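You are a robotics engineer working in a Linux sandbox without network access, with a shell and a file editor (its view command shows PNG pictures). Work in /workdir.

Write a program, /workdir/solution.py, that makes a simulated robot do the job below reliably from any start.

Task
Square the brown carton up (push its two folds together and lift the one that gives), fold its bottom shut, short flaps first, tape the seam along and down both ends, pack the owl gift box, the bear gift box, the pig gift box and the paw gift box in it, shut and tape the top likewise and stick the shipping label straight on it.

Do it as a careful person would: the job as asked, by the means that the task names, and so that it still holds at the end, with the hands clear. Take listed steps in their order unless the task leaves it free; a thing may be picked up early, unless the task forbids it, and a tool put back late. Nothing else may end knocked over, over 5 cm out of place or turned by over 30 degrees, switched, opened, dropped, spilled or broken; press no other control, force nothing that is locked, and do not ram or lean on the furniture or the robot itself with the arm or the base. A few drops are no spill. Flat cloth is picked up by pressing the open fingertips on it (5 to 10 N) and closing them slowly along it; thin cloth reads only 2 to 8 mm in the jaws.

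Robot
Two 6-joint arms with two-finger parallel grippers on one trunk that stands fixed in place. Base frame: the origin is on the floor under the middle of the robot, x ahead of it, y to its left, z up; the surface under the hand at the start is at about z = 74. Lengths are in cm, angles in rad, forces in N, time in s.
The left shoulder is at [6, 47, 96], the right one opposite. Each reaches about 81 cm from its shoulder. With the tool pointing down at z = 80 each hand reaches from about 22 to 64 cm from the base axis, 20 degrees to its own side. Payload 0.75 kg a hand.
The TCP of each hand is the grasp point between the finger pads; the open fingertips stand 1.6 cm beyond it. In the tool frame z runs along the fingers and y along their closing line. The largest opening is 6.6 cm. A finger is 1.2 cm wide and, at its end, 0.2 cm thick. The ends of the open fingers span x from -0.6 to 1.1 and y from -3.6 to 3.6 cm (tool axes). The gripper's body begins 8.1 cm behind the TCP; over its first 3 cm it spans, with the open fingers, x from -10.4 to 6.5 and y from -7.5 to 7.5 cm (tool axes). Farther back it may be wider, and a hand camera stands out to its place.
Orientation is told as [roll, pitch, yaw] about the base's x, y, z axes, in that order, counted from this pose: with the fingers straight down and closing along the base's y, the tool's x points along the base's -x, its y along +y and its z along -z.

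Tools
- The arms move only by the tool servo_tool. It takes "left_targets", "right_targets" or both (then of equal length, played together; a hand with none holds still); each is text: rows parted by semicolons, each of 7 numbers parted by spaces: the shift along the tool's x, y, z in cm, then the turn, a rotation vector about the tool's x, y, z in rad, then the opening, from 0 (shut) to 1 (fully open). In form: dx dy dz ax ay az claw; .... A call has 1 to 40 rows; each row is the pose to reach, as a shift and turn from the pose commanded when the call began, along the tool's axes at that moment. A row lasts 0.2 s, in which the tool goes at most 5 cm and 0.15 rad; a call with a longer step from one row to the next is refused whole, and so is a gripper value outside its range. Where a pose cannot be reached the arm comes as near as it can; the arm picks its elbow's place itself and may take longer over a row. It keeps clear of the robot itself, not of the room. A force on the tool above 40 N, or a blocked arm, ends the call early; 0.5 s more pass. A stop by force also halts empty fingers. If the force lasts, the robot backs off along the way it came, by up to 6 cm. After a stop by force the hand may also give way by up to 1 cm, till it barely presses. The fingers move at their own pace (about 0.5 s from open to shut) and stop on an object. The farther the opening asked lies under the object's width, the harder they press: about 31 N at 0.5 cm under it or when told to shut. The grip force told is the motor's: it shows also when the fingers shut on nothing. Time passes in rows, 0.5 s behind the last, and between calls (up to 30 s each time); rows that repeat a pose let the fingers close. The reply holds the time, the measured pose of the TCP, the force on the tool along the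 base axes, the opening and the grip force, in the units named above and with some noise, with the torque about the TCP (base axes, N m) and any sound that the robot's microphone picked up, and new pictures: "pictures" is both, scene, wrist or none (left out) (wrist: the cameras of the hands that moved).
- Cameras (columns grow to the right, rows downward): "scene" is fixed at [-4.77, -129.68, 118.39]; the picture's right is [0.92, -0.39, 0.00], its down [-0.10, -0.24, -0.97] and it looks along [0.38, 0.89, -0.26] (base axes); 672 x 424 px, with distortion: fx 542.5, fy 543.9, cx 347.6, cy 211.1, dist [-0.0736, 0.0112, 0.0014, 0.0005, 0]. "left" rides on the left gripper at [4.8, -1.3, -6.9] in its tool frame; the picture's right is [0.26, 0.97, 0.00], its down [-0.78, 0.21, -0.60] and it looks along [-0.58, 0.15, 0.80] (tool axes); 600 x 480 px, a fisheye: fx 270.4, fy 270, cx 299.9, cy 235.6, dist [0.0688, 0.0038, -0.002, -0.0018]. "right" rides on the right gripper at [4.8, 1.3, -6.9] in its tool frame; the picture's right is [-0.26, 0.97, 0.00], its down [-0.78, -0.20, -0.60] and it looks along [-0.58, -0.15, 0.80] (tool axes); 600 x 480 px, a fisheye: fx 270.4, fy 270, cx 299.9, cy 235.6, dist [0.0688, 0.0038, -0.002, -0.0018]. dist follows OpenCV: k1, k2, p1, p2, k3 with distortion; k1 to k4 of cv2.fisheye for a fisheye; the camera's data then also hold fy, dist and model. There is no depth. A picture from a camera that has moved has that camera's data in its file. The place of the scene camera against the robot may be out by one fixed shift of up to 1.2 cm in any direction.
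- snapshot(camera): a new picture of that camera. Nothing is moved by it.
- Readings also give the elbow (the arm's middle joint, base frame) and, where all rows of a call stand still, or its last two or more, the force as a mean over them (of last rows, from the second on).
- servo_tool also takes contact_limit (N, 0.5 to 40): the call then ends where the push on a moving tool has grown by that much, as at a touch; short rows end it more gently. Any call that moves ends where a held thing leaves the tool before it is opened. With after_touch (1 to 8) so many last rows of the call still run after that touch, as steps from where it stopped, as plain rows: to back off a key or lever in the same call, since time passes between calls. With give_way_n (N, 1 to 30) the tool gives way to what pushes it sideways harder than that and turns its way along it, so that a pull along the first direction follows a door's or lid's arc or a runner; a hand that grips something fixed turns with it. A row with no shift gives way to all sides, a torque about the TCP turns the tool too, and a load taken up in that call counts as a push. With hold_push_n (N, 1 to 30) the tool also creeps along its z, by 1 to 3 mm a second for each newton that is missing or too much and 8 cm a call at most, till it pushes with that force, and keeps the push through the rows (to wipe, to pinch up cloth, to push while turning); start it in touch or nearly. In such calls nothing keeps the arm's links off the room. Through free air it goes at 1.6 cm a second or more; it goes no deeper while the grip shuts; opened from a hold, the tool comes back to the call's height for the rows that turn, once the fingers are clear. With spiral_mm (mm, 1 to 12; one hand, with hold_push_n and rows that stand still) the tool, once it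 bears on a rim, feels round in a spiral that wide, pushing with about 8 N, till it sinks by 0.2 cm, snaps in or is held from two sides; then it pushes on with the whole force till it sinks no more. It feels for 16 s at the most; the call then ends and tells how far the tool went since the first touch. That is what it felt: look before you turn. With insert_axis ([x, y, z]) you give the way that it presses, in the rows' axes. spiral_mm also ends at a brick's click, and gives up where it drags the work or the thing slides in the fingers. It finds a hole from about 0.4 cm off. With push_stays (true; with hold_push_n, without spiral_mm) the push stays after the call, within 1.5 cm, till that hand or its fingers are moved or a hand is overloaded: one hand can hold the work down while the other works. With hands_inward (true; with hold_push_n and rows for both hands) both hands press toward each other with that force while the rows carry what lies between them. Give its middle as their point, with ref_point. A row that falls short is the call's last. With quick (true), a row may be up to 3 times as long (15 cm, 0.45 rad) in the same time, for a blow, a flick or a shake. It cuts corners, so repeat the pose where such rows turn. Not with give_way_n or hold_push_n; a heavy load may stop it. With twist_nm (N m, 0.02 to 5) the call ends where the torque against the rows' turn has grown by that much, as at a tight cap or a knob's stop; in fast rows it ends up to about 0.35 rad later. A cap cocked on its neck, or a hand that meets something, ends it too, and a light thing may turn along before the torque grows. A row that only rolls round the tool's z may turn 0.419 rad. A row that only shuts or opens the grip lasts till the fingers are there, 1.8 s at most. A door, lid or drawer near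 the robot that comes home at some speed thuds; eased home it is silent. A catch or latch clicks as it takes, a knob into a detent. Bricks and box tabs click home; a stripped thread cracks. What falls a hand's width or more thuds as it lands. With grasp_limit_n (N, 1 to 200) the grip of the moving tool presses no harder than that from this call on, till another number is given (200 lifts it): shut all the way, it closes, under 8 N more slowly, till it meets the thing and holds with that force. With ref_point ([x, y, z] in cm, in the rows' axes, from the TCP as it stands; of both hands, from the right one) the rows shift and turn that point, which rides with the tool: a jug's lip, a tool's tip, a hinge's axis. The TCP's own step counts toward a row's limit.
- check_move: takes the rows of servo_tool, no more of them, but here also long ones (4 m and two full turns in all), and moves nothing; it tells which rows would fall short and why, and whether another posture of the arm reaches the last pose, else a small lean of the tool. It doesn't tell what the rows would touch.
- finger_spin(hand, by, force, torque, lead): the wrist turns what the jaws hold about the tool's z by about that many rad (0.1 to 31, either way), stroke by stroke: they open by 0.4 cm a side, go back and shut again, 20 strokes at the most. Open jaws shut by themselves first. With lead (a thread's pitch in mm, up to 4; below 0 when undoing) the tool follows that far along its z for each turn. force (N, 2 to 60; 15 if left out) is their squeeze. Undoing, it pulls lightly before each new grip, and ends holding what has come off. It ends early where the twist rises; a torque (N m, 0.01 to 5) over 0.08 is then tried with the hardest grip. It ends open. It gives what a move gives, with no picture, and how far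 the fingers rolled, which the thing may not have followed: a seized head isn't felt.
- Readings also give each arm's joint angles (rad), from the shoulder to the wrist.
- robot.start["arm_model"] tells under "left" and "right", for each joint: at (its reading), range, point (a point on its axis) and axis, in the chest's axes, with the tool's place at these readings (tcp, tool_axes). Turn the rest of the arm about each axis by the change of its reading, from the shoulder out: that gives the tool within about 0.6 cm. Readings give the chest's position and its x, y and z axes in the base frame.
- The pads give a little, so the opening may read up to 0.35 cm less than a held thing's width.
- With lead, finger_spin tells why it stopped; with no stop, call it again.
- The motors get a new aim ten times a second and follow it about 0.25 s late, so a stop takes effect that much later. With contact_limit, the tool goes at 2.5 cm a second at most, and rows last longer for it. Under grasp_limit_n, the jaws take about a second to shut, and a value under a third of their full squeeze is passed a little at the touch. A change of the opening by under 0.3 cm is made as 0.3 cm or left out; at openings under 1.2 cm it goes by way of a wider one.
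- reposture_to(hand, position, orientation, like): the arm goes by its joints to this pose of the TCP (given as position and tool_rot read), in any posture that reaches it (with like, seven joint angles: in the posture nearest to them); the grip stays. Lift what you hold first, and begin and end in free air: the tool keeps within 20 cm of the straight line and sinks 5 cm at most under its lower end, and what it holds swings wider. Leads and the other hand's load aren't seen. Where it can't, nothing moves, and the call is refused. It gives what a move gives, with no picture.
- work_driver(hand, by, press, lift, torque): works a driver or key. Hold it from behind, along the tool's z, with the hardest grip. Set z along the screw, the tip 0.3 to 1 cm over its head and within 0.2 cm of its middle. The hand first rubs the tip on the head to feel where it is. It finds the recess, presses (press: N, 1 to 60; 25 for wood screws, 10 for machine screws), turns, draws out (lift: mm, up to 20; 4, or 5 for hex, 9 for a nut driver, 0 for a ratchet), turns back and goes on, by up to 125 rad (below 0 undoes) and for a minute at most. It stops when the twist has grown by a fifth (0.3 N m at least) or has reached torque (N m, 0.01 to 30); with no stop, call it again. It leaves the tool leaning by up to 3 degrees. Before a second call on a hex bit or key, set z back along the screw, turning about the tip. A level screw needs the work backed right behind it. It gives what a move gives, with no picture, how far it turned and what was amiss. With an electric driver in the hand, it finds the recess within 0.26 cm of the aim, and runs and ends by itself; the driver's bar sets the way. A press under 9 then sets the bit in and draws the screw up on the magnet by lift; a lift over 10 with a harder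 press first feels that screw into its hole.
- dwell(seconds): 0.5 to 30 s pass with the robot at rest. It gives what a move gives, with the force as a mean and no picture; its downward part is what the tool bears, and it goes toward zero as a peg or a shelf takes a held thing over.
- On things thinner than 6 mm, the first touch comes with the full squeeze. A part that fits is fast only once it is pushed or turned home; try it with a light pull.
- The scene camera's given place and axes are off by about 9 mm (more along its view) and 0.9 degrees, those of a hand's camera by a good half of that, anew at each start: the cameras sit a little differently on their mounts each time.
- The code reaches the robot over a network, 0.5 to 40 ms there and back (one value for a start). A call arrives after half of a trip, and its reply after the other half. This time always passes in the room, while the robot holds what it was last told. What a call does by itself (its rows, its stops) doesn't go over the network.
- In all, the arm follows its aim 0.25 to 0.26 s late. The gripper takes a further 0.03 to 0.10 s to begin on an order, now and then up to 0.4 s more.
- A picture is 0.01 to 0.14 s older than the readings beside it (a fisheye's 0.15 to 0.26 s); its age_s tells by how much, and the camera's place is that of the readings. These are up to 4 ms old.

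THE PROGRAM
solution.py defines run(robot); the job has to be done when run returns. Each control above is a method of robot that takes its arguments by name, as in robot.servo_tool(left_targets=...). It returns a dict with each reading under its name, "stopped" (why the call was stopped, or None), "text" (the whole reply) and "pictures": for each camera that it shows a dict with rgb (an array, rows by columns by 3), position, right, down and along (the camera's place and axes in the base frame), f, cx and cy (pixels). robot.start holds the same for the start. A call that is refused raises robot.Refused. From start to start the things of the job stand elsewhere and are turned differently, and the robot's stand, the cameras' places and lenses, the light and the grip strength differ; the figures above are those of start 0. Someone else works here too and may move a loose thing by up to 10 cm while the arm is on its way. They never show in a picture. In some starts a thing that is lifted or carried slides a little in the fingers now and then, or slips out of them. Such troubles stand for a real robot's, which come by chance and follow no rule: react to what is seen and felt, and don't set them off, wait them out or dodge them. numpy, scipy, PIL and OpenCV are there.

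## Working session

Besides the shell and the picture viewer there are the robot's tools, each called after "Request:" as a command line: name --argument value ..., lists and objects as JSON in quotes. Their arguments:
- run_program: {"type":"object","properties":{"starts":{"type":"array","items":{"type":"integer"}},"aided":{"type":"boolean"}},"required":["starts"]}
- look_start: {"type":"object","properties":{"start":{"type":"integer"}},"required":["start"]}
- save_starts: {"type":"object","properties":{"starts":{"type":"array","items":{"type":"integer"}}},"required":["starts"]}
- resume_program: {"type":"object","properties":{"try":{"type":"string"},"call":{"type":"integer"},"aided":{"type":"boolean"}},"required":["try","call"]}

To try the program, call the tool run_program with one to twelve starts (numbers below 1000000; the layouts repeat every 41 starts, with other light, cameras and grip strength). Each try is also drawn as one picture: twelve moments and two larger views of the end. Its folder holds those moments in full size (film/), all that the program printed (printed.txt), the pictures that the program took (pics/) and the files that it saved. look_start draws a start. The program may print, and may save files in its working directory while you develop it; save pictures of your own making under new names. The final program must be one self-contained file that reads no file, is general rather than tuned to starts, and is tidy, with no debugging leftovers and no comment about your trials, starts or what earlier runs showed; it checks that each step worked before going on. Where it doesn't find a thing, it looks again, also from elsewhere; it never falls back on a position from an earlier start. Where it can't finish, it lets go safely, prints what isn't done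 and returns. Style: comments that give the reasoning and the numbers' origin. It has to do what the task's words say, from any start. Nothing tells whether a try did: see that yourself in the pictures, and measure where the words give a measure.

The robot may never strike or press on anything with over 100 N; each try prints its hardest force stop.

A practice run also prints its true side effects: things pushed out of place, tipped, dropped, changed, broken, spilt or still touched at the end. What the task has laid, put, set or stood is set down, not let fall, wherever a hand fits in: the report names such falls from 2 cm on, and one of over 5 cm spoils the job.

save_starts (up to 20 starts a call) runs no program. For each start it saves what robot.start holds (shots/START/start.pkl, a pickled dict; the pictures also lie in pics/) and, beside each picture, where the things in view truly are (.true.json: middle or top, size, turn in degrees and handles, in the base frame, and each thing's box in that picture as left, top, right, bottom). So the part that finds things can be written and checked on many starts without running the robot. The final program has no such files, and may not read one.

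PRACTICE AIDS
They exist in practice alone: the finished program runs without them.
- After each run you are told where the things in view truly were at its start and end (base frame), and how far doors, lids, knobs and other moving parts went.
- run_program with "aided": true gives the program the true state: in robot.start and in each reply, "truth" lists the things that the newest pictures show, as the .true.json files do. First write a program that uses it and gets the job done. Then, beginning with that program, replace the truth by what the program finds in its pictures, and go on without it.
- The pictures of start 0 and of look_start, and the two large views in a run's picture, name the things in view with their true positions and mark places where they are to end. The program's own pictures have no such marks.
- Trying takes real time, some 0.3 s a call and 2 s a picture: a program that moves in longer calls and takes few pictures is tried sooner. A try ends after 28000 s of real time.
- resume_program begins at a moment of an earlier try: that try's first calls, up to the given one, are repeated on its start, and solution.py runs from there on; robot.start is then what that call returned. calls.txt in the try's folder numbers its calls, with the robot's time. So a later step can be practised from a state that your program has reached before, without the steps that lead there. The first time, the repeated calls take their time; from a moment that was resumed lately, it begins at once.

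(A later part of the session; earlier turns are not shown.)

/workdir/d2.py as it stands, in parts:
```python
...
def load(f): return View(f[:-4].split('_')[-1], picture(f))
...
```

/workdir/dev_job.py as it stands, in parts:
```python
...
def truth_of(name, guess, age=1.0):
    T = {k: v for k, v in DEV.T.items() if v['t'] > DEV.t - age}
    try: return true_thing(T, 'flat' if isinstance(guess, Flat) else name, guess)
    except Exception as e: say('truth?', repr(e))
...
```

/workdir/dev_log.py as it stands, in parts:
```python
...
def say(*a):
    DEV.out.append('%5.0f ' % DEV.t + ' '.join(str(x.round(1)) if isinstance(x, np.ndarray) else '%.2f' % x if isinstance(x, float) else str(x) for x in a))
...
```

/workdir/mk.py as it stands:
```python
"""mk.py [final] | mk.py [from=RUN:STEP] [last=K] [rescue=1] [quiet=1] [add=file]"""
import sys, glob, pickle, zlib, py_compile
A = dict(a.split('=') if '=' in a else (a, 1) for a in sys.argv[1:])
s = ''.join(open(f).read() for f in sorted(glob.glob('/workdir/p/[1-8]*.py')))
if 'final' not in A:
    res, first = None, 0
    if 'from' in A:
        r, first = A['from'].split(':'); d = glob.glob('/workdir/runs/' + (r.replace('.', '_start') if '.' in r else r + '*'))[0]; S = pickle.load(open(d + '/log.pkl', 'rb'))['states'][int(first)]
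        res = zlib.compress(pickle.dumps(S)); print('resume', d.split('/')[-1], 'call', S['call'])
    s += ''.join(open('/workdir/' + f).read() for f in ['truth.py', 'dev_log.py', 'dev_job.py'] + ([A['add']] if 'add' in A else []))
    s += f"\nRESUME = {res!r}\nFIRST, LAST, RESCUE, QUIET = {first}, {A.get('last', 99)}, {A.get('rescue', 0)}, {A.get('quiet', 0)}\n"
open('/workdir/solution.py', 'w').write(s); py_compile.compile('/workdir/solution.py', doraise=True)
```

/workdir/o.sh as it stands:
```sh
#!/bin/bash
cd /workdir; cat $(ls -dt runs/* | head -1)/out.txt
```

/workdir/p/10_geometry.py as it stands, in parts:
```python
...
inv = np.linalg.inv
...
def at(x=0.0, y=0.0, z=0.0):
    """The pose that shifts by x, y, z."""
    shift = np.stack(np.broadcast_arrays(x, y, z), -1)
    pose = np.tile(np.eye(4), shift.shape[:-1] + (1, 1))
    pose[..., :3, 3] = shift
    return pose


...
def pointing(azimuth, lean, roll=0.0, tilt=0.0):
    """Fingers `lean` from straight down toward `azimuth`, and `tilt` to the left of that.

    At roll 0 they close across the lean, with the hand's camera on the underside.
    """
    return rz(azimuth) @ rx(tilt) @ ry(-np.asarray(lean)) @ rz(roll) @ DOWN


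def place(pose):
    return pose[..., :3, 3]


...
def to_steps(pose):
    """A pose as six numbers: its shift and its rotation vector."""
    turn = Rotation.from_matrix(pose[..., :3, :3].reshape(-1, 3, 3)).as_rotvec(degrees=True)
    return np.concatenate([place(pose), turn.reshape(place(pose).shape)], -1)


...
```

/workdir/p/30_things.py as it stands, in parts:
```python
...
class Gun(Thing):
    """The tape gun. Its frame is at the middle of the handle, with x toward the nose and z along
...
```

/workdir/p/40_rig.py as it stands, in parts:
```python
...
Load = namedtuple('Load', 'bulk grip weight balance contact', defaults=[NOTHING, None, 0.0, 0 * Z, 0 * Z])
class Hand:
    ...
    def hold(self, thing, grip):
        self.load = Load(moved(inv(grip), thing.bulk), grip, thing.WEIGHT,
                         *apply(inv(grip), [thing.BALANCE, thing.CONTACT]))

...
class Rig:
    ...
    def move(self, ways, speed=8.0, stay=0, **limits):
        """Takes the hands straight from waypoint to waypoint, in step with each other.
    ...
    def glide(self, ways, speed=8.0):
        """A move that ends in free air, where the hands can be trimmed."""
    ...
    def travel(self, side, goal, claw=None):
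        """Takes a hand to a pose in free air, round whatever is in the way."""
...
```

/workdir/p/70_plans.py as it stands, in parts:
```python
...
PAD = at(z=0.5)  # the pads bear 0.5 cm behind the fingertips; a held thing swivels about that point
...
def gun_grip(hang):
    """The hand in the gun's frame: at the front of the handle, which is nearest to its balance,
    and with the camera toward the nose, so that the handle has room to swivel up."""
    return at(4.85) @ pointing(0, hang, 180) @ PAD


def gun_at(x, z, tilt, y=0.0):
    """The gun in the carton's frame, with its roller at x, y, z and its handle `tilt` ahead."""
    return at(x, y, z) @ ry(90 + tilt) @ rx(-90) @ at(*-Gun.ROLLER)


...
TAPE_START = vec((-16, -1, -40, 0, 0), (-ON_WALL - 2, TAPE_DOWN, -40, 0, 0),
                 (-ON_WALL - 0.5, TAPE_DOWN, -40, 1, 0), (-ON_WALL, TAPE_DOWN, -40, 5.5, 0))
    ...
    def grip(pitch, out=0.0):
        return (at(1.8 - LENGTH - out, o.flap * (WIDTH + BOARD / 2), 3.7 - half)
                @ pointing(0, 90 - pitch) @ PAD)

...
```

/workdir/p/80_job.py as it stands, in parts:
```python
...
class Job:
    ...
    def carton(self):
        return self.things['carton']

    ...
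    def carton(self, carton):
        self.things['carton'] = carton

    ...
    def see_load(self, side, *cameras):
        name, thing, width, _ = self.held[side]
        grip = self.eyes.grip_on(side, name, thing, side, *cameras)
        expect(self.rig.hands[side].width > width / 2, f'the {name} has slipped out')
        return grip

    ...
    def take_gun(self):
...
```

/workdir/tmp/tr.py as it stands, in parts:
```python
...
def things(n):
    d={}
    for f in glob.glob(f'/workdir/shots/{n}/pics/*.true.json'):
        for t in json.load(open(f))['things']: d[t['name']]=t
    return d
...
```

```bash
cd /workdir && cat p/70_plans.py
```

```text
# ==== Planning the steps ==========================================================================
# Each planner lists the ways in which a step could be done and returns the one with most room.

PAD = at(z=0.5)  # the pads bear 0.5 cm behind the fingertips; a held thing swivels about that point
ALL_ROUND = range(-180, 180, 45)


def plan_look(scene, hand, beside, target, distance, slope, azimuth=None):
    """A pose from which the hand's camera looks down on a point at about this slope. The point is
    put some 20 degrees from the fingers' line, where the open fingers hide nothing."""
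    o = options(azimuth=range(-180, 180, 20), slope=slope - vec(0, 10, 20, 30, -10),
                roll=range(-180, 180, 30), off=(8, 20, 32), far=(1, 0.85, 1.2))
    paths = (at(*target) @ rz(o.azimuth) @ ry(o.slope) @ rx(o.roll) @ at(-distance * o.far)
             @ ry(o.off - 90) @ DOWN @ at(*-CAMERA[hand.side]))
    cost = ((o.slope - slope) / 15) ** 2 + ((o.off - 20) / 20) ** 2 + (4 * (o.far - 1)) ** 2
    cost += norm(posture(hand.side, paths)[0] - posture(hand.side, hand.aim)[0]) / 300
    if azimuth is not None:
        cost += (wrap(o.azimuth - azimuth) / 25) ** 2
    return scene.best(hand.side, paths, 1, scene.blocks(), o, cost, hand.load.bulk, beside, 3.5)


def plan_tour(scene, side, beside, random):
    """Nine poses that look at the things, in postures as unlike each other as can be."""
    marks = np.array([place(block.pose) for block in scene.blocks()])
    o = options(draw=range(1500))
    targets = 0.7 * random.choice(marks, o.draw.shape) + 0.3 * marks.mean(0)
    azimuth, slope, roll, far = random.uniform((-180, 30, -70, 20), (180, 90, 70, 34), o.draw.T.shape + (4,)).T
    paths = (at(*np.moveaxis(targets, -1, 0)) @ rz(azimuth) @ ry(slope) @ rx(roll) @ at(-far) @ ry(-70)
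             @ DOWN @ at(*-CAMERA[side]))
    plans = scene.ranked(side, paths, 1, scene.blocks(), o, beside=beside, enough=5, count=90)
    poses = np.array([plan.path[0] for plan in plans if plan.room > 4])
    expect(len(poses) >= 9, f'the {side} hand has no room to look round')
    joints, chosen = posture(side, poses)[0] / (20, 15, 25, 25, 18, 80), [0]
    while len(chosen) < 9:
        chosen.append(norm(joints[:, None] - joints[chosen]).min(1).argmax())
    return poses[sorted(chosen, key=lambda k: -joints[k, 5])]


# ---- Gift boxes

def plan_take_gift(scene, name, side, carton=None):
    """Across a side that fits the jaws, at the box's middle, so that it hangs in balance; and, if
    it is to go into a carton, with a grip that gets it there."""
    gift = scene.things[name]
    fits = [a for a, half in ((0, gift.half[1]), (90, gift.half[0])) if 2 * half < JAW - 1]
    o = options(azimuth=[a + turn for a in fits for turn in (0, 180)],
                lean=(-25, -12, 0, 10, 20, 28, 36, 45), tilt=(0, -12, 12), along=vec(0, -0.25, 0.25, -0.5, 0.5) * gift.half[0])
    grips = rz(o.azimuth) @ at(o.along) @ pointing(0, o.lean, 0, o.tilt) @ PAD
    cost = ((o.lean - PACKING_LEAN) / 15) ** 2 + (o.tilt / 8) ** 2 + o.along ** 2
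    plans = scene.ranked(side, gift.pose @ grips @ at(z=vec(-13, -6, 0)), 1, scene.blocks(name), o, cost,
                         enough=1.2, count=12 if carton else 1)
    if carton:
        plans = [tightened(plan, plan_pack(scene, carton, name, side, inv(gift.pose) @ plan.path[-1]).room)
                 for plan in plans]
    return min(plans, key=lambda plan: plan.cost)


def plan_lift(scene, hand):
    """Straight up, or first aside if the box lies under the label or a flap."""
    o = options(aside=(0, 2, 4), azimuth=ALL_ROUND)
    aside = o.aside * vec(0.5, 1, 1, 1, 1)
    paths = at(aside * cos(o.azimuth), aside * sin(o.azimuth), vec(0.8, 1.2, 3, 5, 8)) @ hand.aim
    return scene.best(hand.side, paths, hand.width / JAW, scene.blocks(), o, o.aside / 10, hand.load.bulk, enough=1)


def plan_park_gift(scene, gift, side, grip, needed, packer):
    """To a free place that the other steps don't need, within easy reach of the hand that packs.
    The other hand may also choose a needed place, from which the box is then moved on."""
    radius = norm(gift.half[:2])
    spots = lattice(range(22, 64, 2), range(-50, 44, 2), [TABLE + gift.half[2]])
    there = balls(spots[:, None], radius)
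    free = np.array([scene.gaps(there, scene.blocks()).min(1), scene.inside_edge(spots) - radius + 1,
                     gap_between(there, needed)])
    crowded, outside, in_the_way = np.maximum(5 - free, 0) ** 2 / 2 + 99 * (free < 1)
    reach = norm(spots[:, None, :2] - [SHOULDER[side][:2], SHOULDER[packer][:2]])
    costs = (crowded + outside + np.minimum(in_the_way, 999 if side == packer else 4)
             + (np.maximum(np.abs(reach - 46).max(1) - 8, 0) / 3) ** 2 + norm(spots - place(gift.pose)) / 30)
    o = options(spot=np.argsort(costs)[:300], turn=range(0, 360, 20))
    k = o.spot.astype(int)
    paths = at(spots[k, 0], spots[k, 1], spots[k, 2] + vec(7, 0)) @ rz(o.turn) @ grip
    plans = scene.ranked(side, paths, 1, scene.blocks(), o,
                         costs[k] + np.abs(wrap(o.turn - yaw(gift.pose))) / 200, enough=3, count=400)

    def later(plan):
        taking = plan_take_gift(scene.without(gift=gift.but(pose=plan.path[-1] @ inv(grip))), 'gift', packer)
        yield tightened(taking, 6 * taking.room, 3)

    return cheapest([(plan.cost, plan) for plan in plans], later)[0]


# The order of packing, and for each box how far from the seam it goes and on top of which. The
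# short flaps have to swing far into the carton to stay shut, so the boxes go in two stacks across
# its middle, where those flaps leave 6 cm free.
SLOTS = {'owl': (-3.2, None), 'pig': (5.0, None), 'paw': (4.8, 'pig'), 'bear': (-3.2, 'owl')}
PACKING_LEAN = 28  # lifts the hand's bracket over the rim, and still keeps its camera off the boxes


def slot(name):
    """The box's middle in the carton's frame."""
    y, below = SLOTS[name]
    return vec(0, y, BOARD - WALL + GIFT_SIZES[name][2] / 2 + (GIFT_SIZES[below][2] if below else 0))


def plan_pack(scene, carton, name, side, grip):
    """Down near the middle, out to the slot below the rim but above the other boxes, and down.

    The box may come down a little tilted; it then stands on an edge and settles when let go.
    """
    half, (_, y, z) = vec(*GIFT_SIZES[name]) / 2, slot(name)
    o = options(turn=range(-90, 181, 90 if half[0] == half[1] else 180),
                pitch=(0, -6, 6, -14, 14), tilt=(0, -8, 8))
    attitude = rz(o.turn) @ rx(o.tilt) @ ry(o.pitch)
    heights = z - half[2] + np.abs(attitude[..., 2, :3]) @ half + vec(19, 9, 5.5, 0)
    paths = carton.pose @ at(0, y * vec(0.3, 0.5, 1, 1), heights) @ attitude @ grip
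    packed = [Block(carton.pose @ at(*slot(other)) @ rz(90), vec(*GIFT_SIZES[other]) / 2, 1)
              for other in itertools.takewhile(name.__ne__, SLOTS)]
    blocks = scene.blocks('carton', *SLOTS) + worked_on(carton.blocks(), 0.1) + packed
    return scene.best(side, paths, 0.92, blocks, o, (o.pitch / 10) ** 2 + (o.tilt / 10) ** 2, enough=1.5)


# ---- Squaring up

def plan_drag(scene, carton, goal):
    """Open fingertips, pressed on the middle of the flat or taped carton, slide it over the table."""
    middle = at(0, -9, 1.2) if isinstance(carton, Flat) else at(z=0.3)
    o = options(roll=ALL_ROUND, y=(0, -3, -6) if isinstance(carton, Flat) else [0])
    track = blend(carton.pose, goal.pose, vec(0, 0, 0.33, 0.67, 1, 1))
    paths = track @ middle @ at(0, o.y, vec(5, 0, 0, 0, 0, 5)) @ pointing(o.roll, 0)
    blocks = scene.blocks('carton')
    plan = scene.best(RIGHT, paths, 1, blocks, o, np.abs(o.y) / 3 + np.abs(o.roll) / 400)
    sweep = moved(track, carton.bulk)
    gaps = scene.gaps(sweep, blocks)[:, len(FIXED) + 2:]
    spare = (gaps - np.minimum(gaps[0], 1.5)).min(initial=0)
    return tightened(plan, 2 + 2 * spare)._replace(swept=np.concatenate([plan.swept, sweep], 1))


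def on_arc(angle):
    """Where the right fold is, in the flat carton's frame, when the short walls have risen so."""
    return at(0, -LENGTH - 2 * WIDTH * cos(angle), BOARD / 2 + 2 * WIDTH * sin(angle))


OVERBEND = 133  # creases spring back by some 45 degrees, and the walls' go no further than 135


def plan_square(scene, flat, risen=Flat.ANGLE):
    """The ends of shut fingers against the two folds, leaning so that nothing else touches them.
    A flat pad would bear on both layers and hold them shut."""
    o = options(x=(0, -2.5, 2.5), lean=(35, 40, 46), swing=(0, -20, 20, -40, 40), roll=(90, -90))
    cost = (o.x / 3) ** 2 + (o.swing / 30) ** 2
    blocks = scene.blocks('carton')
    wall = Block(flat.pose @ at(0, LENGTH) @ rx(5) @ at(z=WIDTH), vec(DEPTH, 0.2, WIDTH), 5)
    paths = (flat.pose @ at(o.x, LENGTH + vec(2.2, 2.2, 0.3, 5, 12), vec(8, 0, 0, 6, 17))
             @ pointing(o.swing - 90, o.lean, o.roll))
    left = scene.best(LEFT, paths, 0, blocks + [wall], o, cost + ((o.lean - 42) / 15) ** 2)
    way = np.concatenate([at(0, -LENGTH - 2 * WIDTH - 2.2, vec(8, 0)), at(0, -2.2) @ on_arc(vec(risen)),
                          on_arc(np.linspace(risen, OVERBEND, 6))])
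    paths = flat.pose @ at(o.x) @ way @ pointing(o.swing + 90, o.lean, o.roll)
    right = scene.best(RIGHT, paths, 0, blocks, o,
                       cost + ((o.lean - 35) / 15) ** 2 + ((o.x - left.choice.x) / 3) ** 2)
    # Overbent, the left wall leans far out, and the carton may have slid 2 cm that way.
    leaning = flat.pose @ at(0, LENGTH + 2) @ rx(90 - OVERBEND) @ at(z=WIDTH)
    sweep = moved(leaning, filling((DEPTH, 0.2, WIDTH), 0.8))
    return tightened(left, scene.gaps(sweep, blocks).min()), right


def plan_stand(scene, tube, goal):
    """The upper bottom flap is pinched close to its crease, where it hardly bends. The carton is
    tipped onto its top flaps and turned, just clear of the table."""
    o = options(roll=(0, 180), lean=(0, -10, 10, -20, 20), short=(0.8, 2.2), turn=(0, 180), lift=(3, 9))
    grip = at(0, WIDTH + BOARD / 2, o.short) @ pointing(0, o.lean, o.roll)
    slanted = at(0, WIDTH + BOARD / 2, o.short) @ pointing(0, o.lean, o.roll, -10)  # clears the bench
    middle = tube.pose @ at(z=-WALL / 2)
    share, tipped = vec(0, 0.05, 0.15, 0.4, 0.7, 1, 1), vec(90, 60, 30, 0, 0, 0, 0)
    x, y, _ = (place(middle) + np.outer(share, place(goal.pose) - place(middle))).T
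    z = TABLE + (WIDTH + BOARD) * sin(tipped) + DEPTH * cos(tipped) + o.lift * vec(1, 1, 1, 1, 1, 1, 0)
    track = (at(x, y, z) @ rz(yaw(middle) + share * wrap(yaw(goal.pose) + o.turn - yaw(middle)))
             @ rx(tipped) @ at(z=WALL / 2))
    paths = chain(tube.pose @ at(0, vec(0.5, 0), vec(11, 0)) @ slanted, track @ grip, at(z=9.5) @ track[:, -1:] @ grip)
    cost = (o.lean / 15) ** 2 + o.short / 2 + o.lift / 20
    blocks = scene.blocks('carton')
    frames = chain(np.tile(tube.pose, (1, 2, 1, 1)), track, track[:, -1:])
    sweeps = moved(track, tube.bulk)
    cost = cost[:, 0] + np.maximum(2 - scene.gaps(sweeps, blocks).min((1, 2)), 0) ** 2
    flap = Block(frames @ tube.parts[3].pose @ at(z=-1.5), tube.parts[3].half, 9)
    return scene.best(RIGHT, paths, 0.9, blocks + [flap], o, cost)


# ---- Flaps

def plan_bend(scene, carton, pair, angle):
    """Both hands at once push opposite flaps round their creases, so that the light carton stays
    where it is. The fingertips go nearer to the crease as the flap turns in, not to run off it."""
    inward = angle > 0
    flaps = carton.flaps[list(pair)]
    first = min(flaps.min(), 50) if inward else flaps.max()
    angles = np.linspace(first, angle, 9)
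    radii = np.interp(angles * np.sign(angle), (-45, 0, 45, 90, 130), (7, 6.3, 6.3, 5.3, 4.8))
    ends = vec(FLAP, radii[0]) * sin(first)
    beside = ends.min() - 2.7 if inward else ends.max() + 2.9
    xs = np.r_[beside, beside, radii * sin(angles)]
    heights = np.r_[max(FLAP * cos(flaps).max() + 3, 7), radii[0] * cos(first), radii * cos(angles)]
    # Past 90 degrees a finger that leans more would bear on the rim.
    lean = 10 if not inward else 42 if angle <= 90 else 0
    o = options(lean=lean + vec(0, -12, 8), tilt=(0, -15, 15, -28, 28, -40, 40), roll=ALL_ROUND, y=(0, -2, 2))
    cost = ((o.lean - lean) / 15) ** 2 + (o.tilt / 35) ** 2 + (o.roll % 90) / 200 + (o.y / 2) ** 2
    way = at(xs, o.y, heights) @ pointing(0, o.lean, o.roll, o.tilt)
    panels = [block for i, block in enumerate(carton.blocks()) if i not in pair]
    blocks = scene.blocks('carton') + worked_on(panels, 3)
    creases = carton.pose @ carton.creases[list(pair)]
    if norm(place(creases[0]) - SHOULDER[LEFT]) - norm(place(creases[0]) - SHOULDER[RIGHT]) > \
            norm(place(creases[1]) - SHOULDER[LEFT]) - norm(place(creases[1]) - SHOULDER[RIGHT]):
        creases = creases[::-1]
    return best_pair(*(scene.ranked(side, crease @ way, 0, blocks, o, cost, enough=1.5, count=50)
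                       for side, crease in zip(SIDES, creases)))


def plan_slide(scene, carton, goal, side=RIGHT, beside=NOTHING):
    """One flap is pinched down to its crease, and the carton is led over the table by it."""
    standing = [i for i in range(4) if abs(carton.flaps[i]) < 55]
    expect(standing, 'no flap stands up to lead the carton by')
    o = options(flap=standing, roll=(90, -90), tilt=(0, -15, 15), short=(0.8, 2.5))
    flap = o.flap.astype(int)
    share = vec(0, 0, 0.25, 0.5, 0.75, 1, 1)
    track = (at(*np.outer(place(goal.pose) - place(carton.pose), share)) @ carton.pose
             @ rz(share * wrap(yaw(goal.pose) - yaw(carton.pose), 180)))
    creases = track @ carton.creases[flap] @ ry(carton.flaps[flap])
    paths = creases @ at(z=o.short + vec(10, 0, 0, 0, 0, 0, 10)) @ pointing(0, 0, o.roll, o.tilt)
    cost = (o.tilt / 20) ** 2 + o.short / 2 + (carton.flaps[flap] / 40) ** 2
    edge = Block(creases @ at(z=FLAP / 2 - 1.5), vec(0.2, WIDTH, FLAP / 2), 9)
    return scene.best(side, paths, 0.6, scene.blocks('carton') + [edge], o, cost, beside=beside)


# ---- Taping

# The nose-heavy gun may swivel in the fingers until its handle rests against the palm, at about
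# 50 degrees. So the hand takes it leaning almost that much.
GUN_HANG = 43


def gun_grip(hang):
    """The hand in the gun's frame: at the front of the handle, which is nearest to its balance,
    and with the camera toward the nose, so that the handle has room to swivel up."""
    return at(4.85) @ pointing(0, hang, 180) @ PAD


def gun_at(x, z, tilt, y=0.0):
    """The gun in the carton's frame, with its roller at x, y, z and its handle `tilt` ahead."""
    return at(x, y, z) @ ry(90 + tilt) @ rx(-90) @ at(*-Gun.ROLLER)


def plan_take_gun(scene, gun):
    """The wrist's end stop may be in the way; a grip a little askew just turns the gun."""
    o = options(askew=(0, -4, 4, -8, 8, -12, 12), hang=GUN_HANG - vec(0, 7, 14))
    paths = gun.pose @ at(4.85, 0, vec(13, 5, 0)) @ rz(o.askew) @ at(-4.85) @ gun_grip(o.hang)
    scene = scene.without('gun')
    scene.bare = np.maximum(scene.bare, 3)  # there is no other grip, whatever lies near
    return scene.best(RIGHT, paths, 0.8, scene.blocks(), o,
                      (o.askew / 10) ** 2 + ((o.hang - GUN_HANG) / 12) ** 2, enough=1)


# The roller's way: x, z, the gun's tilt, and the push along x and z. The roller's radius is 1.25,
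# and the gun gives by 0.5 in the fingers. Tape sticks under about 4 N and takes as much to unwind.
# The roller goes wide of both corners, because it would catch in the step between the flaps and
# the wall; the tape is drawn taut over them.
ON_WALL, ON_TOP, TAPE_DOWN = LENGTH + BOARD + 0.75, BOARD / 2 + 0.75, -4.5
TAPE_START = vec((-16, -1, -40, 0, 0), (-ON_WALL - 2, TAPE_DOWN, -40, 0, 0),
                 (-ON_WALL - 0.5, TAPE_DOWN, -40, 1, 0), (-ON_WALL, TAPE_DOWN, -40, 5.5, 0))
TAPE_UP = vec((-ON_WALL, -3, -40, 5.5, 4), (-ON_WALL, 0.2, -40, 5.5, 5), (-12.3, 1.4, -35, 3, 5),
              (-11.7, 1.9, -28, 2, 3), (-10.8, 1.4, -15, 2, -3), (-10.5, ON_TOP, -8, 1, -12),
              (-3, ON_TOP, 0, 2, -13))
TAPE_ON = vec((5, ON_TOP, 15, 2, -13), (10, ON_TOP, 35, 2, -12), (12, ON_TOP, 40, 1, -9),
              (13, 1.4, 45, 0, -4), (14.3, 0.9, 62, 0, 0), (14.3, -1.7, 62, 0, 0),
              (ON_WALL, -1.7, 62, -5.5, 0), (ON_WALL, TAPE_DOWN, 62, -5.5, -1))
TAPE_CUT = vec(*[(ON_WALL, TAPE_DOWN, tilt, -4, 0) for tilt in (48, 40, 32, 24)])
TAPE_OFF = vec((17, TAPE_DOWN, 35, 0, 0), (16, 8, 10, 0, 0))


def plan_hold(scene, carton):
    """The left hand's two holds: open, with a finger on each long flap and its camera looking
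    along the seam; and, once the tape holds the flaps, shut and beside the gun's way."""
    shut = carton.with_flaps(range(4), 90)
    blocks = scene.blocks('carton', 'gun') + worked_on(shut.blocks(), 5)
    o = options(azimuth=(150, 160, 170, 180), lean=(28, 35, 42, 48))
    paths = carton.pose @ at(6, 0, vec(10, 0.3)) @ pointing(o.azimuth, o.lean)
    both = scene.best(LEFT, paths, 1, blocks, o, ((o.azimuth - 170) / 25) ** 2 + ((o.lean - 35) / 15) ** 2)
    o = options(azimuth=(95, 110, 125, 140), lean=(40, 47), x=(1, 3))
    paths = carton.pose @ at(o.x, -5.8, vec(5, 0.4)) @ pointing(o.azimuth, o.lean)
    return both, scene.best(LEFT, paths, 0, blocks, o, ((o.azimuth - 110) / 25) ** 2 + o.x / 5 - o.lean / 50 + 1)


def plan_tape(scene, carton, grip, holds):
    halves = np.vstack([TAPE_START, TAPE_UP]), np.vstack([TAPE_ON, TAPE_CUT, TAPE_OFF])
    path = carton.pose @ gun_at(*np.vstack(halves).T[:3]) @ grip
    beside = np.repeat([hold.swept[-1] for hold in holds], [len(half) for half in halves], 0)
    return scene.best(RIGHT, path[None], 0.3, scene.blocks('carton', 'gun'), options(only=[0]),
                      load=moved(inv(grip), Gun.bulk), beside=beside, enough=1.5)


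# ---- Turning over

def plan_steady(scene, carton):
    """The left fingertips on the taped end, to pin the carton while the right ones push in."""
    o = options(azimuth=range(140, 260, 20), lean=(10, 20, 30, 40), x=(1, 3))
    paths = carton.pose @ at(o.x, 5.5, vec(8, 0.4)) @ pointing(o.azimuth, o.lean)
    return scene.best(LEFT, paths, 0, scene.blocks('carton'), o, (o.lean / 40) ** 2 + o.x / 5)


def plan_turn_over(scene, carton, goal):
    """A shut carton offers only one grip: the side edge of a long flap at its open end. One finger
    nudges the short flap in to get behind it. The carton is rolled over about the seam with that
    flap passing over the top. The hand then points upward, which the table doesn't allow, so the
    carton is set on its far edge and laid down while the flap swivels in the fingers."""
    o = options(pitch=(28, 34), level=(2, 8), high=(20, 23), late=(0, 1), flap=(1, -1))
    half = carton.height / 2
    start = carton.pose @ at(z=-half)

    def grip(pitch, out=0.0):
        return (at(1.8 - LENGTH - out, o.flap * (WIDTH + BOARD / 2), 3.7 - half)
                @ pointing(0, 90 - pitch) @ PAD)

    tilts = (o.pitch + o.level) * vec(1, 0.75, 0.5, 0.25, 0)
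    landing = (goal.pose @ at(LENGTH + 0.2, 0, -goal.height) @ ry(tilts)
               @ at(-LENGTH - 0.2, 0, half + BOARD / 2) @ rx(180))
    rolled = np.linspace(0, 1, 9)
    share = np.where(o.late, rolled ** 2, rolled)
    first, last = place(start) + 8 * Z, place(landing[:, :1]) + 4 * Z
    x, y, z = np.moveaxis(first + share[..., None] * (last - first), -1, 0)
    z = z + (TABLE + o.high - z) * sin(180 * rolled)
    track = (at(x, y, z) @ rz(yaw(start) + share * wrap(yaw(goal.pose) - yaw(start)))
             @ ry(tilts[:, :1] * np.maximum(2 * rolled - 1, 0)) @ rx(180 * o.flap * rolled))
    paths = chain(start @ at(z=vec(10, 0, 0)) @ grip(o.pitch, vec(5, 4, 0)), track @ grip(o.pitch),
                  landing @ grip(tilts - o.level),
                  at(z=vec(0, 10)) @ landing[:, -1:] @ grip(-o.level, 5))
    blocks = scene.blocks('carton')
    gaps = scene.gaps(moved(track, balls(carton.bulk[:, :3] + half * Z, 2.5)), blocks, bare=-1)
    cost = (o.pitch - 28) / 10 + (o.high - 20) / 20 + o.level / 20 + (o.flap < 0)
    cost = cost[:, 0] + np.maximum(2.5 - gaps.min((1, 2)), 0) ** 2
    return scene.best(RIGHT, paths, 0.5, blocks, o, cost)


# ---- The label

LABEL_BITE = 1.6  # of the 2.4 cm that overhang the feeder


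def plan_take_label(scene, feeder):
    """By the faces of its free end, with the hand as level as its bulk allows; then back and up."""
    o = options(roll=(90, -90), askew=(0, -10, 10, -20, 20, -30, 30), lean=(70, 62))
    paths = (feeder.pose @ at(LABEL_BITE) @ rz(o.askew)
             @ at(vec(-6, -3.5, 0, -2, -5, -6), 0, vec(5, -0.2, -0.2, 0.2, 2, 14))
             @ pointing(0, o.lean, o.roll))
    return scene.best(LEFT, paths, 0.5, scene.blocks('feeder'), o,
                      (o.askew / 15) ** 2 + (70 - o.lean) / 8)


def label_grip(taken):
    """The hand in the label's frame. The label takes the fingers' slope, and droops 13 degrees."""
    return at(LABEL_BITE) @ ry(-13) @ rz(taken.askew) @ pointing(0, 90, taken.roll)


def label_spot(carton, choice):
    """Along the seam on one half of the top, as the leaflet shows."""
    return carton.pose @ at(0, choice.half, BOARD / 2) @ rz(choice.turn) @ at(-Label.HALF[0])


def plan_lay_label(scene, carton, grip):
    """Straight down; the far end touches first, too lightly to stick, and slides into place."""
    o = options(half=(3.5, -3.5), turn=(0, 180), lean=(65, 58))
    (x, y, _), fingers = place(grip), grip[:3, 2]
    paths = (label_spot(carton, o) @ at(x, y) @ rz(atan2(fingers[1], fingers[0]))
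             @ at(vec(-0.5, 0, -3, -5, -8), 0, vec(10, 0.6, 0.6, 1.3, 7))
             @ pointing(0, o.lean, -90 * np.sign(grip[2, 1])))
    blocks = scene.blocks('carton') + worked_on(carton.blocks(), 9)
    return scene.best(LEFT, paths, 0.2, blocks, o, (65 - o.lean) / 10)


def plan_pat(scene, label, spots, beside=NOTHING):
    """The right fingertips come down on these spots of the label, counted from its middle."""
    o = options(azimuth=range(-90, 91, 30), lean=(10, 25), roll=(0, 180))
    points = apply(label.pose @ at(Label.HALF[0]), [(*spots[0], 9), *((*spot, 0.2) for spot in spots)])
    blocks = scene.blocks('carton', 'label') + worked_on(scene.things['carton'].blocks(), 9)
    return scene.best(RIGHT, at(*points.T) @ pointing(o.azimuth, o.lean, o.roll), 0, blocks, o, o.lean / 50,
                      beside=beside, enough=1.5)


# ---- Where each step is done

SHORT_FOLD, LONG_FOLD = 145, 90  # a crease that is held for 20 s keeps 0.6 of its bend
SPLAY, SPLAYED = {SHORT: -35, LONG: -72}, (-20, -20, -45, -45)


def cheapest(candidates, planner):
    """Of (cost, value) pairs, the value for which the planner's plans add least, with these."""
    lowest, choice = np.inf, None
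    for cost, value in sorted(candidates, key=lambda candidate: candidate[0]):
        plans, more = [], iter(planner(value))
        while cost < lowest - 0.3:
            plan = next(more, None)
            if plan is None:
                lowest, choice = cost, (value, plans)
            else:
                plans.append(plan)
                cost += plan.cost
    expect(choice, 'there is no room for the carton on the table')
    return choice


def carton_spots(scene, carton, xs, ys, azimuths, inside):
    """Places where the carton stands clear, with its middle at least `inside` the table's edge."""
    for x, y, azimuth in lattice(xs, ys, azimuths):
        spot = carton.standing(x, y, azimuth)
        room = scene.gaps(moved(spot.pose, spot.bulk), scene.blocks('carton')).min()
        margin = scene.inside_edge(place(spot.pose)) - inside
        if room > 1 and margin > 0:
            yield max(4 - room, 0) ** 2 / 3 + max(4 - margin, 0) ** 2 / 8, spot


def taping_plans(scene, carton):
    holds = plan_hold(scene, carton)
    yield from holds
    for hang in (GUN_HANG - 8, GUN_HANG + 10):
        yield plan_tape(scene, carton, gun_grip(hang), holds)


def closing_plans(scene, carton):
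    yield from taping_plans(scene, carton)
    yield from plan_bend(scene, carton.with_flaps(SHORT, 90), LONG, LONG_FOLD)
    yield from plan_bend(scene, carton, SHORT, SHORT_FOLD)


def upright_at(carton, flaps):
    return Carton(None, flaps, floored=True).standing(*place(carton.pose)[:2], yaw(carton.pose))


def choose_taping_spot(scene):
    """The gun gets round both ends only if the seam runs from the far right to the near left."""
    def plans(carton):
        yield from taping_plans(scene, upright_at(carton, SPLAYED))
        shut = carton.with_flaps(range(4), 90)
        x, y, _ = place(carton.pose)
        yield plan_turn_over(scene, shut, upright_at(carton, SPLAYED).standing(x, y + 6, 105))
        yield plan_steady(scene, shut)
        yield from closing_plans(scene, carton)

    spots = carton_spots(scene, Carton(None), range(32, 49, 2), range(-26, -3, 2), (127, 135, 143, 151), 7.5)
    return cheapest([(cost + (norm(place(spot.pose) - SHOULDER[RIGHT]) / 4 - 11.7) ** 2 / 4, spot)
                     for cost, spot in spots], plans)


def packing_plans(scene, carton, side):
    for name in ('paw', 'pig', 'owl', 'bear'):
        yield plan_pack(scene, carton, name, side, pointing(0, PACKING_LEAN) @ PAD)


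def choose_packing_spot(scene, taping, side=LEFT):
    """Near enough to the left arm, and where the right one can set the carton down and fetch it."""
    def plans(carton):
        yield from packing_plans(scene, carton, side)
        yield plan_turn_over(scene, taping.with_flaps(range(4), 90), carton)
        yield plan_slide(scene, carton.with_flaps(range(4), 0), carton, LEFT)
        yield plan_slide(scene, carton, upright_at(taping, SPLAYED))
        for pair in (LONG, SHORT):
            yield from plan_bend(scene, carton.with_flaps(pair, 0), pair, SPLAY[pair])

    return cheapest(carton_spots(scene, upright_at(taping, SPLAYED), range(28, 47, 2), range(-18, 13, 2),
                                 (85, 95, 105, 115, 125, 135), 5.5), plans)


def choose_squaring_spot(scene, flat, taping):
    """Where the carton lies, or else the nearest place with room for both hands at its folds."""
    def plans(spot):
        yield from plan_square(scene, spot)
        yield plan_stand(scene, raised(Flat(spot.pose @ at(0, 2)), 90), taping)
        if spot is not flat:
            yield plan_drag(scene, flat, spot)

    spots = [(0, flat)]
    for x, y, turn in lattice(range(-15, 7, 3), range(-12, 19, 3), (0, -12, 12, -24, 24)):
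        middle = at(x, y) @ flat.pose @ Flat.MIDDLE @ rz(turn)
        ends = apply(middle, [(0, -LENGTH - WIDTH - 3, 0), (0, LENGTH + WIDTH + 3, 0)])
        if scene.inside_edge(ends).min() > 7:
            spots.append((6 + np.hypot(x, y) / 8 + abs(turn) / 15, Flat(middle @ inv(Flat.MIDDLE))))
    return cheapest(spots, plans)



def choose_labelling_spot(scene, carton):
    """Where the carton stands, or else the nearest place that leaves the way to the feeder free."""
    def plans(spot):
        there = scene.without(carton=spot)
        yield (taken := plan_take_label(there, scene.things['feeder']))
        yield plan_lay_label(there, spot, label_grip(taken.choice))
        if spot is not carton:
            yield plan_drag(scene, carton, spot)

    x, y, _ = place(carton.pose)
    spots = carton_spots(scene, carton, x + np.arange(-8, 5, 2), y + np.arange(-16, 9, 2), [yaw(carton.pose)], 6)
    return cheapest([(0, carton), *((cost + 8 + apart(spot.pose, carton.pose)[0] / 8, spot)
                                    for cost, spot in spots)], plans)
```

```bash
cd /workdir && cat > tmp/x1.py <<'E'

def tape1(self):
    rig = self.rig; h = rig.right
    self.take_gun()
    def tell1(k):
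        rig.robot.snapshot(camera='right'); tr = truth_of('gun', Gun(h.now @ inv(h.load.grip)), .3)
        say(k, place(h.now).round(), h.width, *([to_steps(inv(tr.pose) @ h.now @ inv(PAD) @ inv(pointing(0, 43, 180)))] if tr else []))
    tell1(0); a = h.aim
    for k in (15, 0, 15, 0):
        rig.move({RIGHT: [at(k / 2, k) @ a]}, 10); tell1(k)
    rig.travel(RIGHT, self.carton.pose @ at(z=8) @ gun_at(*TAPE_START[0, :3]) @ self.see_load(RIGHT, 'scene')); tell1(1)
    raise SystemError('enough')
Job.tape = tape1
def attempt1(self, title, step): step()
Job.attempt = attempt1
E
python3 mk.py from=083.26:7 last=7 add=tmp/x1.py
```

```text
resume 083_start26 call 265
```

Request:
resume_program --try "083_start26" --call 265 --aided true

```text
start 26: the program ran to its end; ended at 601 s after 12 calls; force stops 0; side effects: none; picture: runs/086_start26/film.png
truly, at the start (base frame, cm): owl gift box middle [38.1, 4.4, 76.1], turned -123.0 degrees; brown carton inside top [32.0, -28.0, 82.3], turned -90.0 degrees; bear gift box middle [25.8, 10.2, 75.6], turned 73.0 degrees; pig gift box middle [53.4, -15.1, 75.7], turned -13.0 degrees; paw gift box middle [24.7, -1.7, 75.4], turned 66.0 degrees; shipping label middle [48.5, -3.5, 81.5], turned -90.0 degrees; cottage roof middle [46.0, 50.5, 78.3], turned -90.0 degrees; picket fence middle [34.5, 37.5, 75.9], turned -90.0 degrees; brown carton back wall middle [36.5, -44.0, 75.1], turned to 178.0 degrees (shut 90.0, open 0.0); picket fence middle [42.0, 36.0, 75.9], turned -90.0 degrees; brown carton back top flap middle [45.6, -44.0, 75.1], turned to 0.0 degrees (shut 90.0, open 0.0); brown carton right wall middle [36.5, -47.0, 74.5], turned to 2.0 degrees (shut 90.0, open 0.0); brown carton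 right top flap middle [45.2, -47.0, 74.5], turned to -0.0 degrees (shut 90.0, open 0.0); brown carton back bottom flap middle [27.4, -44.0, 75.1], turned to 0.0 degrees (shut 90.0, open 0.0); brown carton right bottom flap middle [27.8, -47.0, 74.5], turned to -0.0 degrees (shut 90.0, open 0.0); little owl middle [26.5, 36.0, 75.9], turned -90.0 degrees
truly, at the end (base frame, cm): brown carton middle [42.1, -8.4, 87.1], turned 136.0 degrees; owl gift box middle [57.9, 26.8, 76.1], turned 21.0 degrees; bear gift box middle [47.8, 22.4, 75.6], turned 81.0 degrees; pig gift box middle [50.0, 32.6, 75.7], turned -119.0 degrees; paw gift box middle [34.0, 24.2, 75.4], turned 41.0 degrees; shipping label middle [48.5, -3.5, 81.5], turned -90.0 degrees; red tape gun middle [38.7, -71.7, 76.9], turned 11.0 degrees; little owl middle [26.5, 36.0, 75.9], turned -90.0 degrees; picket fence middle [34.5, 37.5, 75.9], turned -90.0 degrees; picket fence middle [42.0, 36.0, 75.9], turned -90.0 degrees
truly, parts that move: brown carton back wall turns from 90 (shut) to 0 (open) degrees: 178 at the start, 89.5 to 178 on the way, 89.5 at the end; brown carton back top flap turns from 90 (shut) to 0 (open) degrees: 0 at the start, 0 to 2.2 on the way, 2.2 at the end; brown carton right wall turns from 90 (shut) to 0 (open) degrees: 2 at the start, 2 to 90.5 on the way, 90.5 at the end; brown carton right top flap turns from 90 (shut) to 0 (open) degrees: -0 at the start, -0 to -0 on the way, -0 at the end; brown carton back bottom flap turns from 90 (shut) to 0 (open) degrees: 0 at the start, 0 to 53.3 on the way, 53.3 at the end; brown carton right bottom flap turns from 90 (shut) to 0 (open) degrees: -0 at the start, -0 to 88.2 on the way, 88.2 at the end; brown carton front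 bottom flap turns from 90 (shut) to 0 (open) degrees: 53.3 at the start, 53.3 to 53.3 on the way, 53.3 at the end; brown carton left bottom flap turns from 90 (shut) to 0 (open) degrees: 87.8 at the start, 87.8 to 87.8 on the way, 87.8 at the end
```

```bash
cd /workdir && ./o.sh | cut -c1-220 | head -30
```

```text
  579 == 7 tape the bottom
  588 #0 see gun rs 1.26 err [-0.6 -0.2  0.   0.3]
  595 #1 BAD gun rs 1.29 err [-0.7 -0.4  0.   0.6]
  600   width 2.16 miss [ 0.1 -0.2  0. ]
  601 STOP stopped in row 5 (right hand): the held thing left the tool; the commanded pose is now the measured one
  601 TROUBLE stopped in row 5 (right hand): the held thing left the tool; the commanded pose is now the measured one < tape1:2612 take_gun:2179 move:740 send:708
  601 real 16 s, 8 calls, 5 pictures
```

```bash
cd /workdir && grep -h "grip gun" runs/081*/out.txt runs/083_start12/out.txt | cut -c1-75 | awk 'NR%3==1'; cat > tmp/x1.py <<'E'

def tape1(self):
    rig = self.rig; h = rig.right
    def true_gun():
        rig.robot.snapshot(camera='right'); return truth_of('gun', Gun(h.now @ inv(gun_grip(43))), .3)
    def tell1(k):
        tr = true_gun(); say(k, h.width, *([to_steps(inv(tr.pose) @ h.now @ inv(PAD) @ inv(pointing(0, 43, 180)))] if tr else []))
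    rig.travel(RIGHT, at(z=10) @ self.things['gun'].pose @ gun_grip(43), 0.8)
    for deep in (0, 0, 0, 0, 0, .8, .8, .8):
        G = at(-.6, -.3) @ true_gun().pose; a = G @ at(z=-deep) @ gun_grip(43)
        rig.glide({RIGHT: [at(z=5) @ a]}); rig.move({RIGHT: [a]}, 6); rig.grip(RIGHT, 0); h.hold(Gun, inv(G) @ h.now)
        try:
            rig.move({RIGHT: [at(z=10) @ a]}); tell1(('deep', deep))
            for k in range(2): rig.move({RIGHT: [at(6, 12, 10) @ a, at(z=10) @ a]}, 10)
            tell1('   after')
            rig.move({RIGHT: [a]}, 6)
        except Trouble: pass
        h.load = Load(); rig.grip(RIGHT, .8); rig.glide({RIGHT: [at(z=10) @ h.aim]})
    raise SystemError('enough')
Job.tape = tape1
def attempt1(self, title, step): step()
Job.attempt = attempt1
E
python3 mk.py from=083.26:7 last=7 add=tmp/x1.py quiet=1
```

```text
  533 #26 grip gun 1.11 [-0.2  0.  -0.   1.1 -3.4  1.3] roller err [ 0.2  0
  660 #34 grip gun 1.08 [-0.3 -0.   0.1  0.9 -5.9  0.6] roller err [0.4 0.4
  786 #42 grip gun 1.15 [-0.2 -0.  -0.1  0.8 -2.8  1.2] roller err [ 0.2  0
  588 #38 grip gun 0.90 [ 0.  -0.  -0.1  0.2 -0.1 -0. ] roller err [-0.   0
  710 #46 grip gun 0.93 [ 0.   0.   0.   0.6 -2.3  0.4] roller err [-0.   0
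  836 #54 grip gun 0.97 [ 0.1 -0.1 -0.   0.2 -0.5 -0.2] roller err [ 0.   0
  542 #28 grip gun 1.04 [-0.1  0.1  0.   0.4 -3.2 -0.4] roller err [ 0.   0
  675 #36 grip gun 1.05 [-0.1  0.   0.   0.2 -1.8 -0. ] roller err [-0.1  0
  803 #44 grip gun 1.04 [-0.  -0.   0.1  0.1 -2.8 -0. ] roller err [0.  0.5
  638 #36 grip gun 0.92 [ 0.   0.  -0.1 -0.2 -2.3 -0.9] roller err [-0.8  0
  765 #44 grip gun 0.96 [ 0.   0.1 -0.1  0.4 -1.1 -0.2] roller err [-0.8  0
 1367 #100 grip gun 0.98 [-0.1  0.  -0.1  0.1 -0.4 -0. ] roller err [-0.8  
 1492 #108 grip gun 0.92 [-0.1  0.   0.  -0.2 -0.2  0.6] roller err [-0.7  
 1619 #116 grip gun 0.90 [-0.3  0.2 -0.1  0.3  0.5  0.1] roller err [-1.   
  568 #30 grip gun 0.78 [-0.4 -0.1  0.2  1.  -5.7  1.2] roller err [-0.8 -0
 1172 #86 grip gun 0.84 [-0.1 -0.  -0.   0.4 -1.5 -0.3] roller err [-0.5 -0
resume 083_start26 call 265
```

Request:
resume_program --try "083_start26" --call 265 --aided true

```text
start 26: the program ran to its end; ended at 734 s after 92 calls; force stops 0; side effects: none; picture: runs/087_start26/film.png
truly, at the start (base frame, cm): owl gift box middle [38.1, 4.4, 76.1], turned -123.0 degrees; brown carton inside top [32.0, -28.0, 82.3], turned -90.0 degrees; bear gift box middle [25.8, 10.2, 75.6], turned 73.0 degrees; pig gift box middle [53.4, -15.1, 75.7], turned -13.0 degrees; paw gift box middle [24.7, -1.7, 75.4], turned 66.0 degrees; shipping label middle [48.5, -3.5, 81.5], turned -90.0 degrees; cottage roof middle [46.0, 50.5, 78.3], turned -90.0 degrees; picket fence middle [34.5, 37.5, 75.9], turned -90.0 degrees; brown carton back wall middle [36.5, -44.0, 75.1], turned to 178.0 degrees (shut 90.0, open 0.0); picket fence middle [42.0, 36.0, 75.9], turned -90.0 degrees; brown carton back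 top flap middle [45.6, -44.0, 75.1], turned to 0.0 degrees (shut 90.0, open 0.0); brown carton right wall middle [36.5, -47.0, 74.5], turned to 2.0 degrees (shut 90.0, open 0.0); brown carton right top flap middle [45.2, -47.0, 74.5], turned to -0.0 degrees (shut 90.0, open 0.0); brown carton back bottom flap middle [27.4, -44.0, 75.1], turned to 0.0 degrees (shut 90.0, open 0.0); brown carton right bottom flap middle [27.8, -47.0, 74.5], turned to -0.0 degrees (shut 90.0, open 0.0); little owl middle [26.5, 36.0, 75.9], turned -90.0 degrees
truly, at the end (base frame, cm): brown carton middle [42.1, -8.4, 87.1], turned 136.0 degrees; owl gift box middle [57.9, 26.8, 76.1], turned 21.0 degrees; bear gift box middle [47.8, 22.4, 75.6], turned 81.0 degrees; pig gift box middle [50.0, 32.6, 75.7], turned -119.0 degrees; paw gift box middle [34.0, 24.2, 75.4], turned 41.0 degrees; shipping label middle [48.5, -3.5, 81.5], turned -90.0 degrees; brown carton front bottom flap middle [39.8, -10.7, 94.6], turned to 53.3 degrees (shut 90.0, open 0.0); red tape gun middle [43.0, -73.0, 76.9], turned 43.0 degrees; brown carton right bottom flap middle [31.4, -9.4, 91.9], turned to 88.2 degrees (shut 90.0, open 0.0); brown carton back bottom flap middle [33.2, -18.0, 94.6], turned to 53.3 degrees (shut 90.0, open 0.0); brown carton right wall middle [28.4, -6.7, 87.1], turned to 90.5 degrees (shut 90.0, open 0.0); brown carton left bottom flap middle [41.6, -19.3, 92.0], turned to 87.8 degrees (shut 90.0, open 0.0); brown carton back wall middle [30.9, -20.3, 87.1], turned to 89.5 degrees (shut 90.0, open 0.0); brown carton left wall middle [44.6, -22.1, 87.1], turned to 90.5 degrees (shut 90.0, open 0.0); brown carton front top flap middle [42.1, -8.4, 78.0], turned to 0.5 degrees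 (shut 90.0, open 0.0); brown carton right top flap middle [28.4, -6.6, 78.4], turned to -0.0 degrees (shut 90.0, open 0.0)
truly, parts that move: brown carton back wall turns from 90 (shut) to 0 (open) degrees: 178 at the start, 89.5 to 178 on the way, 89.5 at the end; brown carton back top flap turns from 90 (shut) to 0 (open) degrees: 0 at the start, 0 to 2.2 on the way, 2.2 at the end; brown carton right wall turns from 90 (shut) to 0 (open) degrees: 2 at the start, 2 to 90.5 on the way, 90.5 at the end; brown carton right top flap turns from 90 (shut) to 0 (open) degrees: -0 at the start, -0 to -0 on the way, -0 at the end; brown carton back bottom flap turns from 90 (shut) to 0 (open) degrees: 0 at the start, 0 to 53.3 on the way, 53.3 at the end; brown carton right bottom flap turns from 90 (shut) to 0 (open) degrees: -0 at the start, -0 to 88.2 on the way, 88.2 at the end; brown carton front bottom flap turns from 90 (shut) to 0 (open) degrees: 53.3 at the start, 53.3 to 53.3 on the way, 53.3 at the end; brown carton left bottom flap turns from 90 (shut) to 0 (open) degrees: 87.8 at the start, 87.8 to 87.8 on the way, 87.8 at the end
```

```bash
cd /workdir && ./o.sh | cut -c1-120 | head -30
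```

```text
  579 == 7 tape the bottom
  593 ('deep', 0) 2.16 [  4.5  -0.4  -0.1   3.7 -16.3  -1.1]
  596 STOP stopped in row 13 (right hand): the held thing left the tool; the commanded pose is now the measured one
  608 ('deep', 0) 2.16 [  4.5  -0.3   0.1  -0.7 -17.5  -0.4]
  615    after 2.16 [  4.5  -0.3   0.    2.8 -17.1  -1.1]
  627 ('deep', 0) 2.16 [  4.3  -0.3  -0.2   1.4 -16.3  -0.7]
  634    after 2.16 [  4.3  -0.3  -0.2   1.3 -16.   -0.5]
  646 ('deep', 0) 2.16 [  4.3  -0.3  -0.1   3.  -16.3  -1.1]
  652    after 2.16 [  4.4  -0.3  -0.1   3.2 -16.2  -0.9]
  664 ('deep', 0) 2.16 [  4.4  -0.3  -0.1   1.6 -16.   -0.6]
  671    after 2.16 [  4.5  -0.2  -0.1   1.3 -16.2  -0.3]
  683 ('deep', 0.8) 2.16 [  4.3  -0.3  -0.9  -1.3 -11.4  -0.4]
  690 STOP stopped in row 14 (right hand): the held thing left the tool; the commanded pose is now the measured one
  702 ('deep', 0.8) 2.16 [  4.1   0.1  -1.   -0.1 -12.1  -1.1]
  709    after 2.16 [  4.1   0.2  -1.   -0.8 -12.1  -0.7]
  721 ('deep', 0.8) 2.16 [  4.3   0.2  -0.9  -0.2 -12.2  -0.1]
  728    after 2.16 [  4.3   0.2  -0.9   2.6 -11.8  -0.8]
  734 SystemError('enough') < go:2583 tape1:2627
  734 real 134 s, 70 calls, 23 pictures
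```

```bash
cd /workdir && sed -i 's/for deep in (0, 0, 0, 0, 0, .8, .8, .8):/for deep in [0] * 7:/; s/G @ at(z=-deep)/G @ at(.9, 0, -deep)/; s/for k in range(2)/for k in range(4)/' tmp/x1.py && python3 mk.py from=083.26:7 last=7 add=tmp/x1.py quiet=1
```

```text
resume 083_start26 call 265
```

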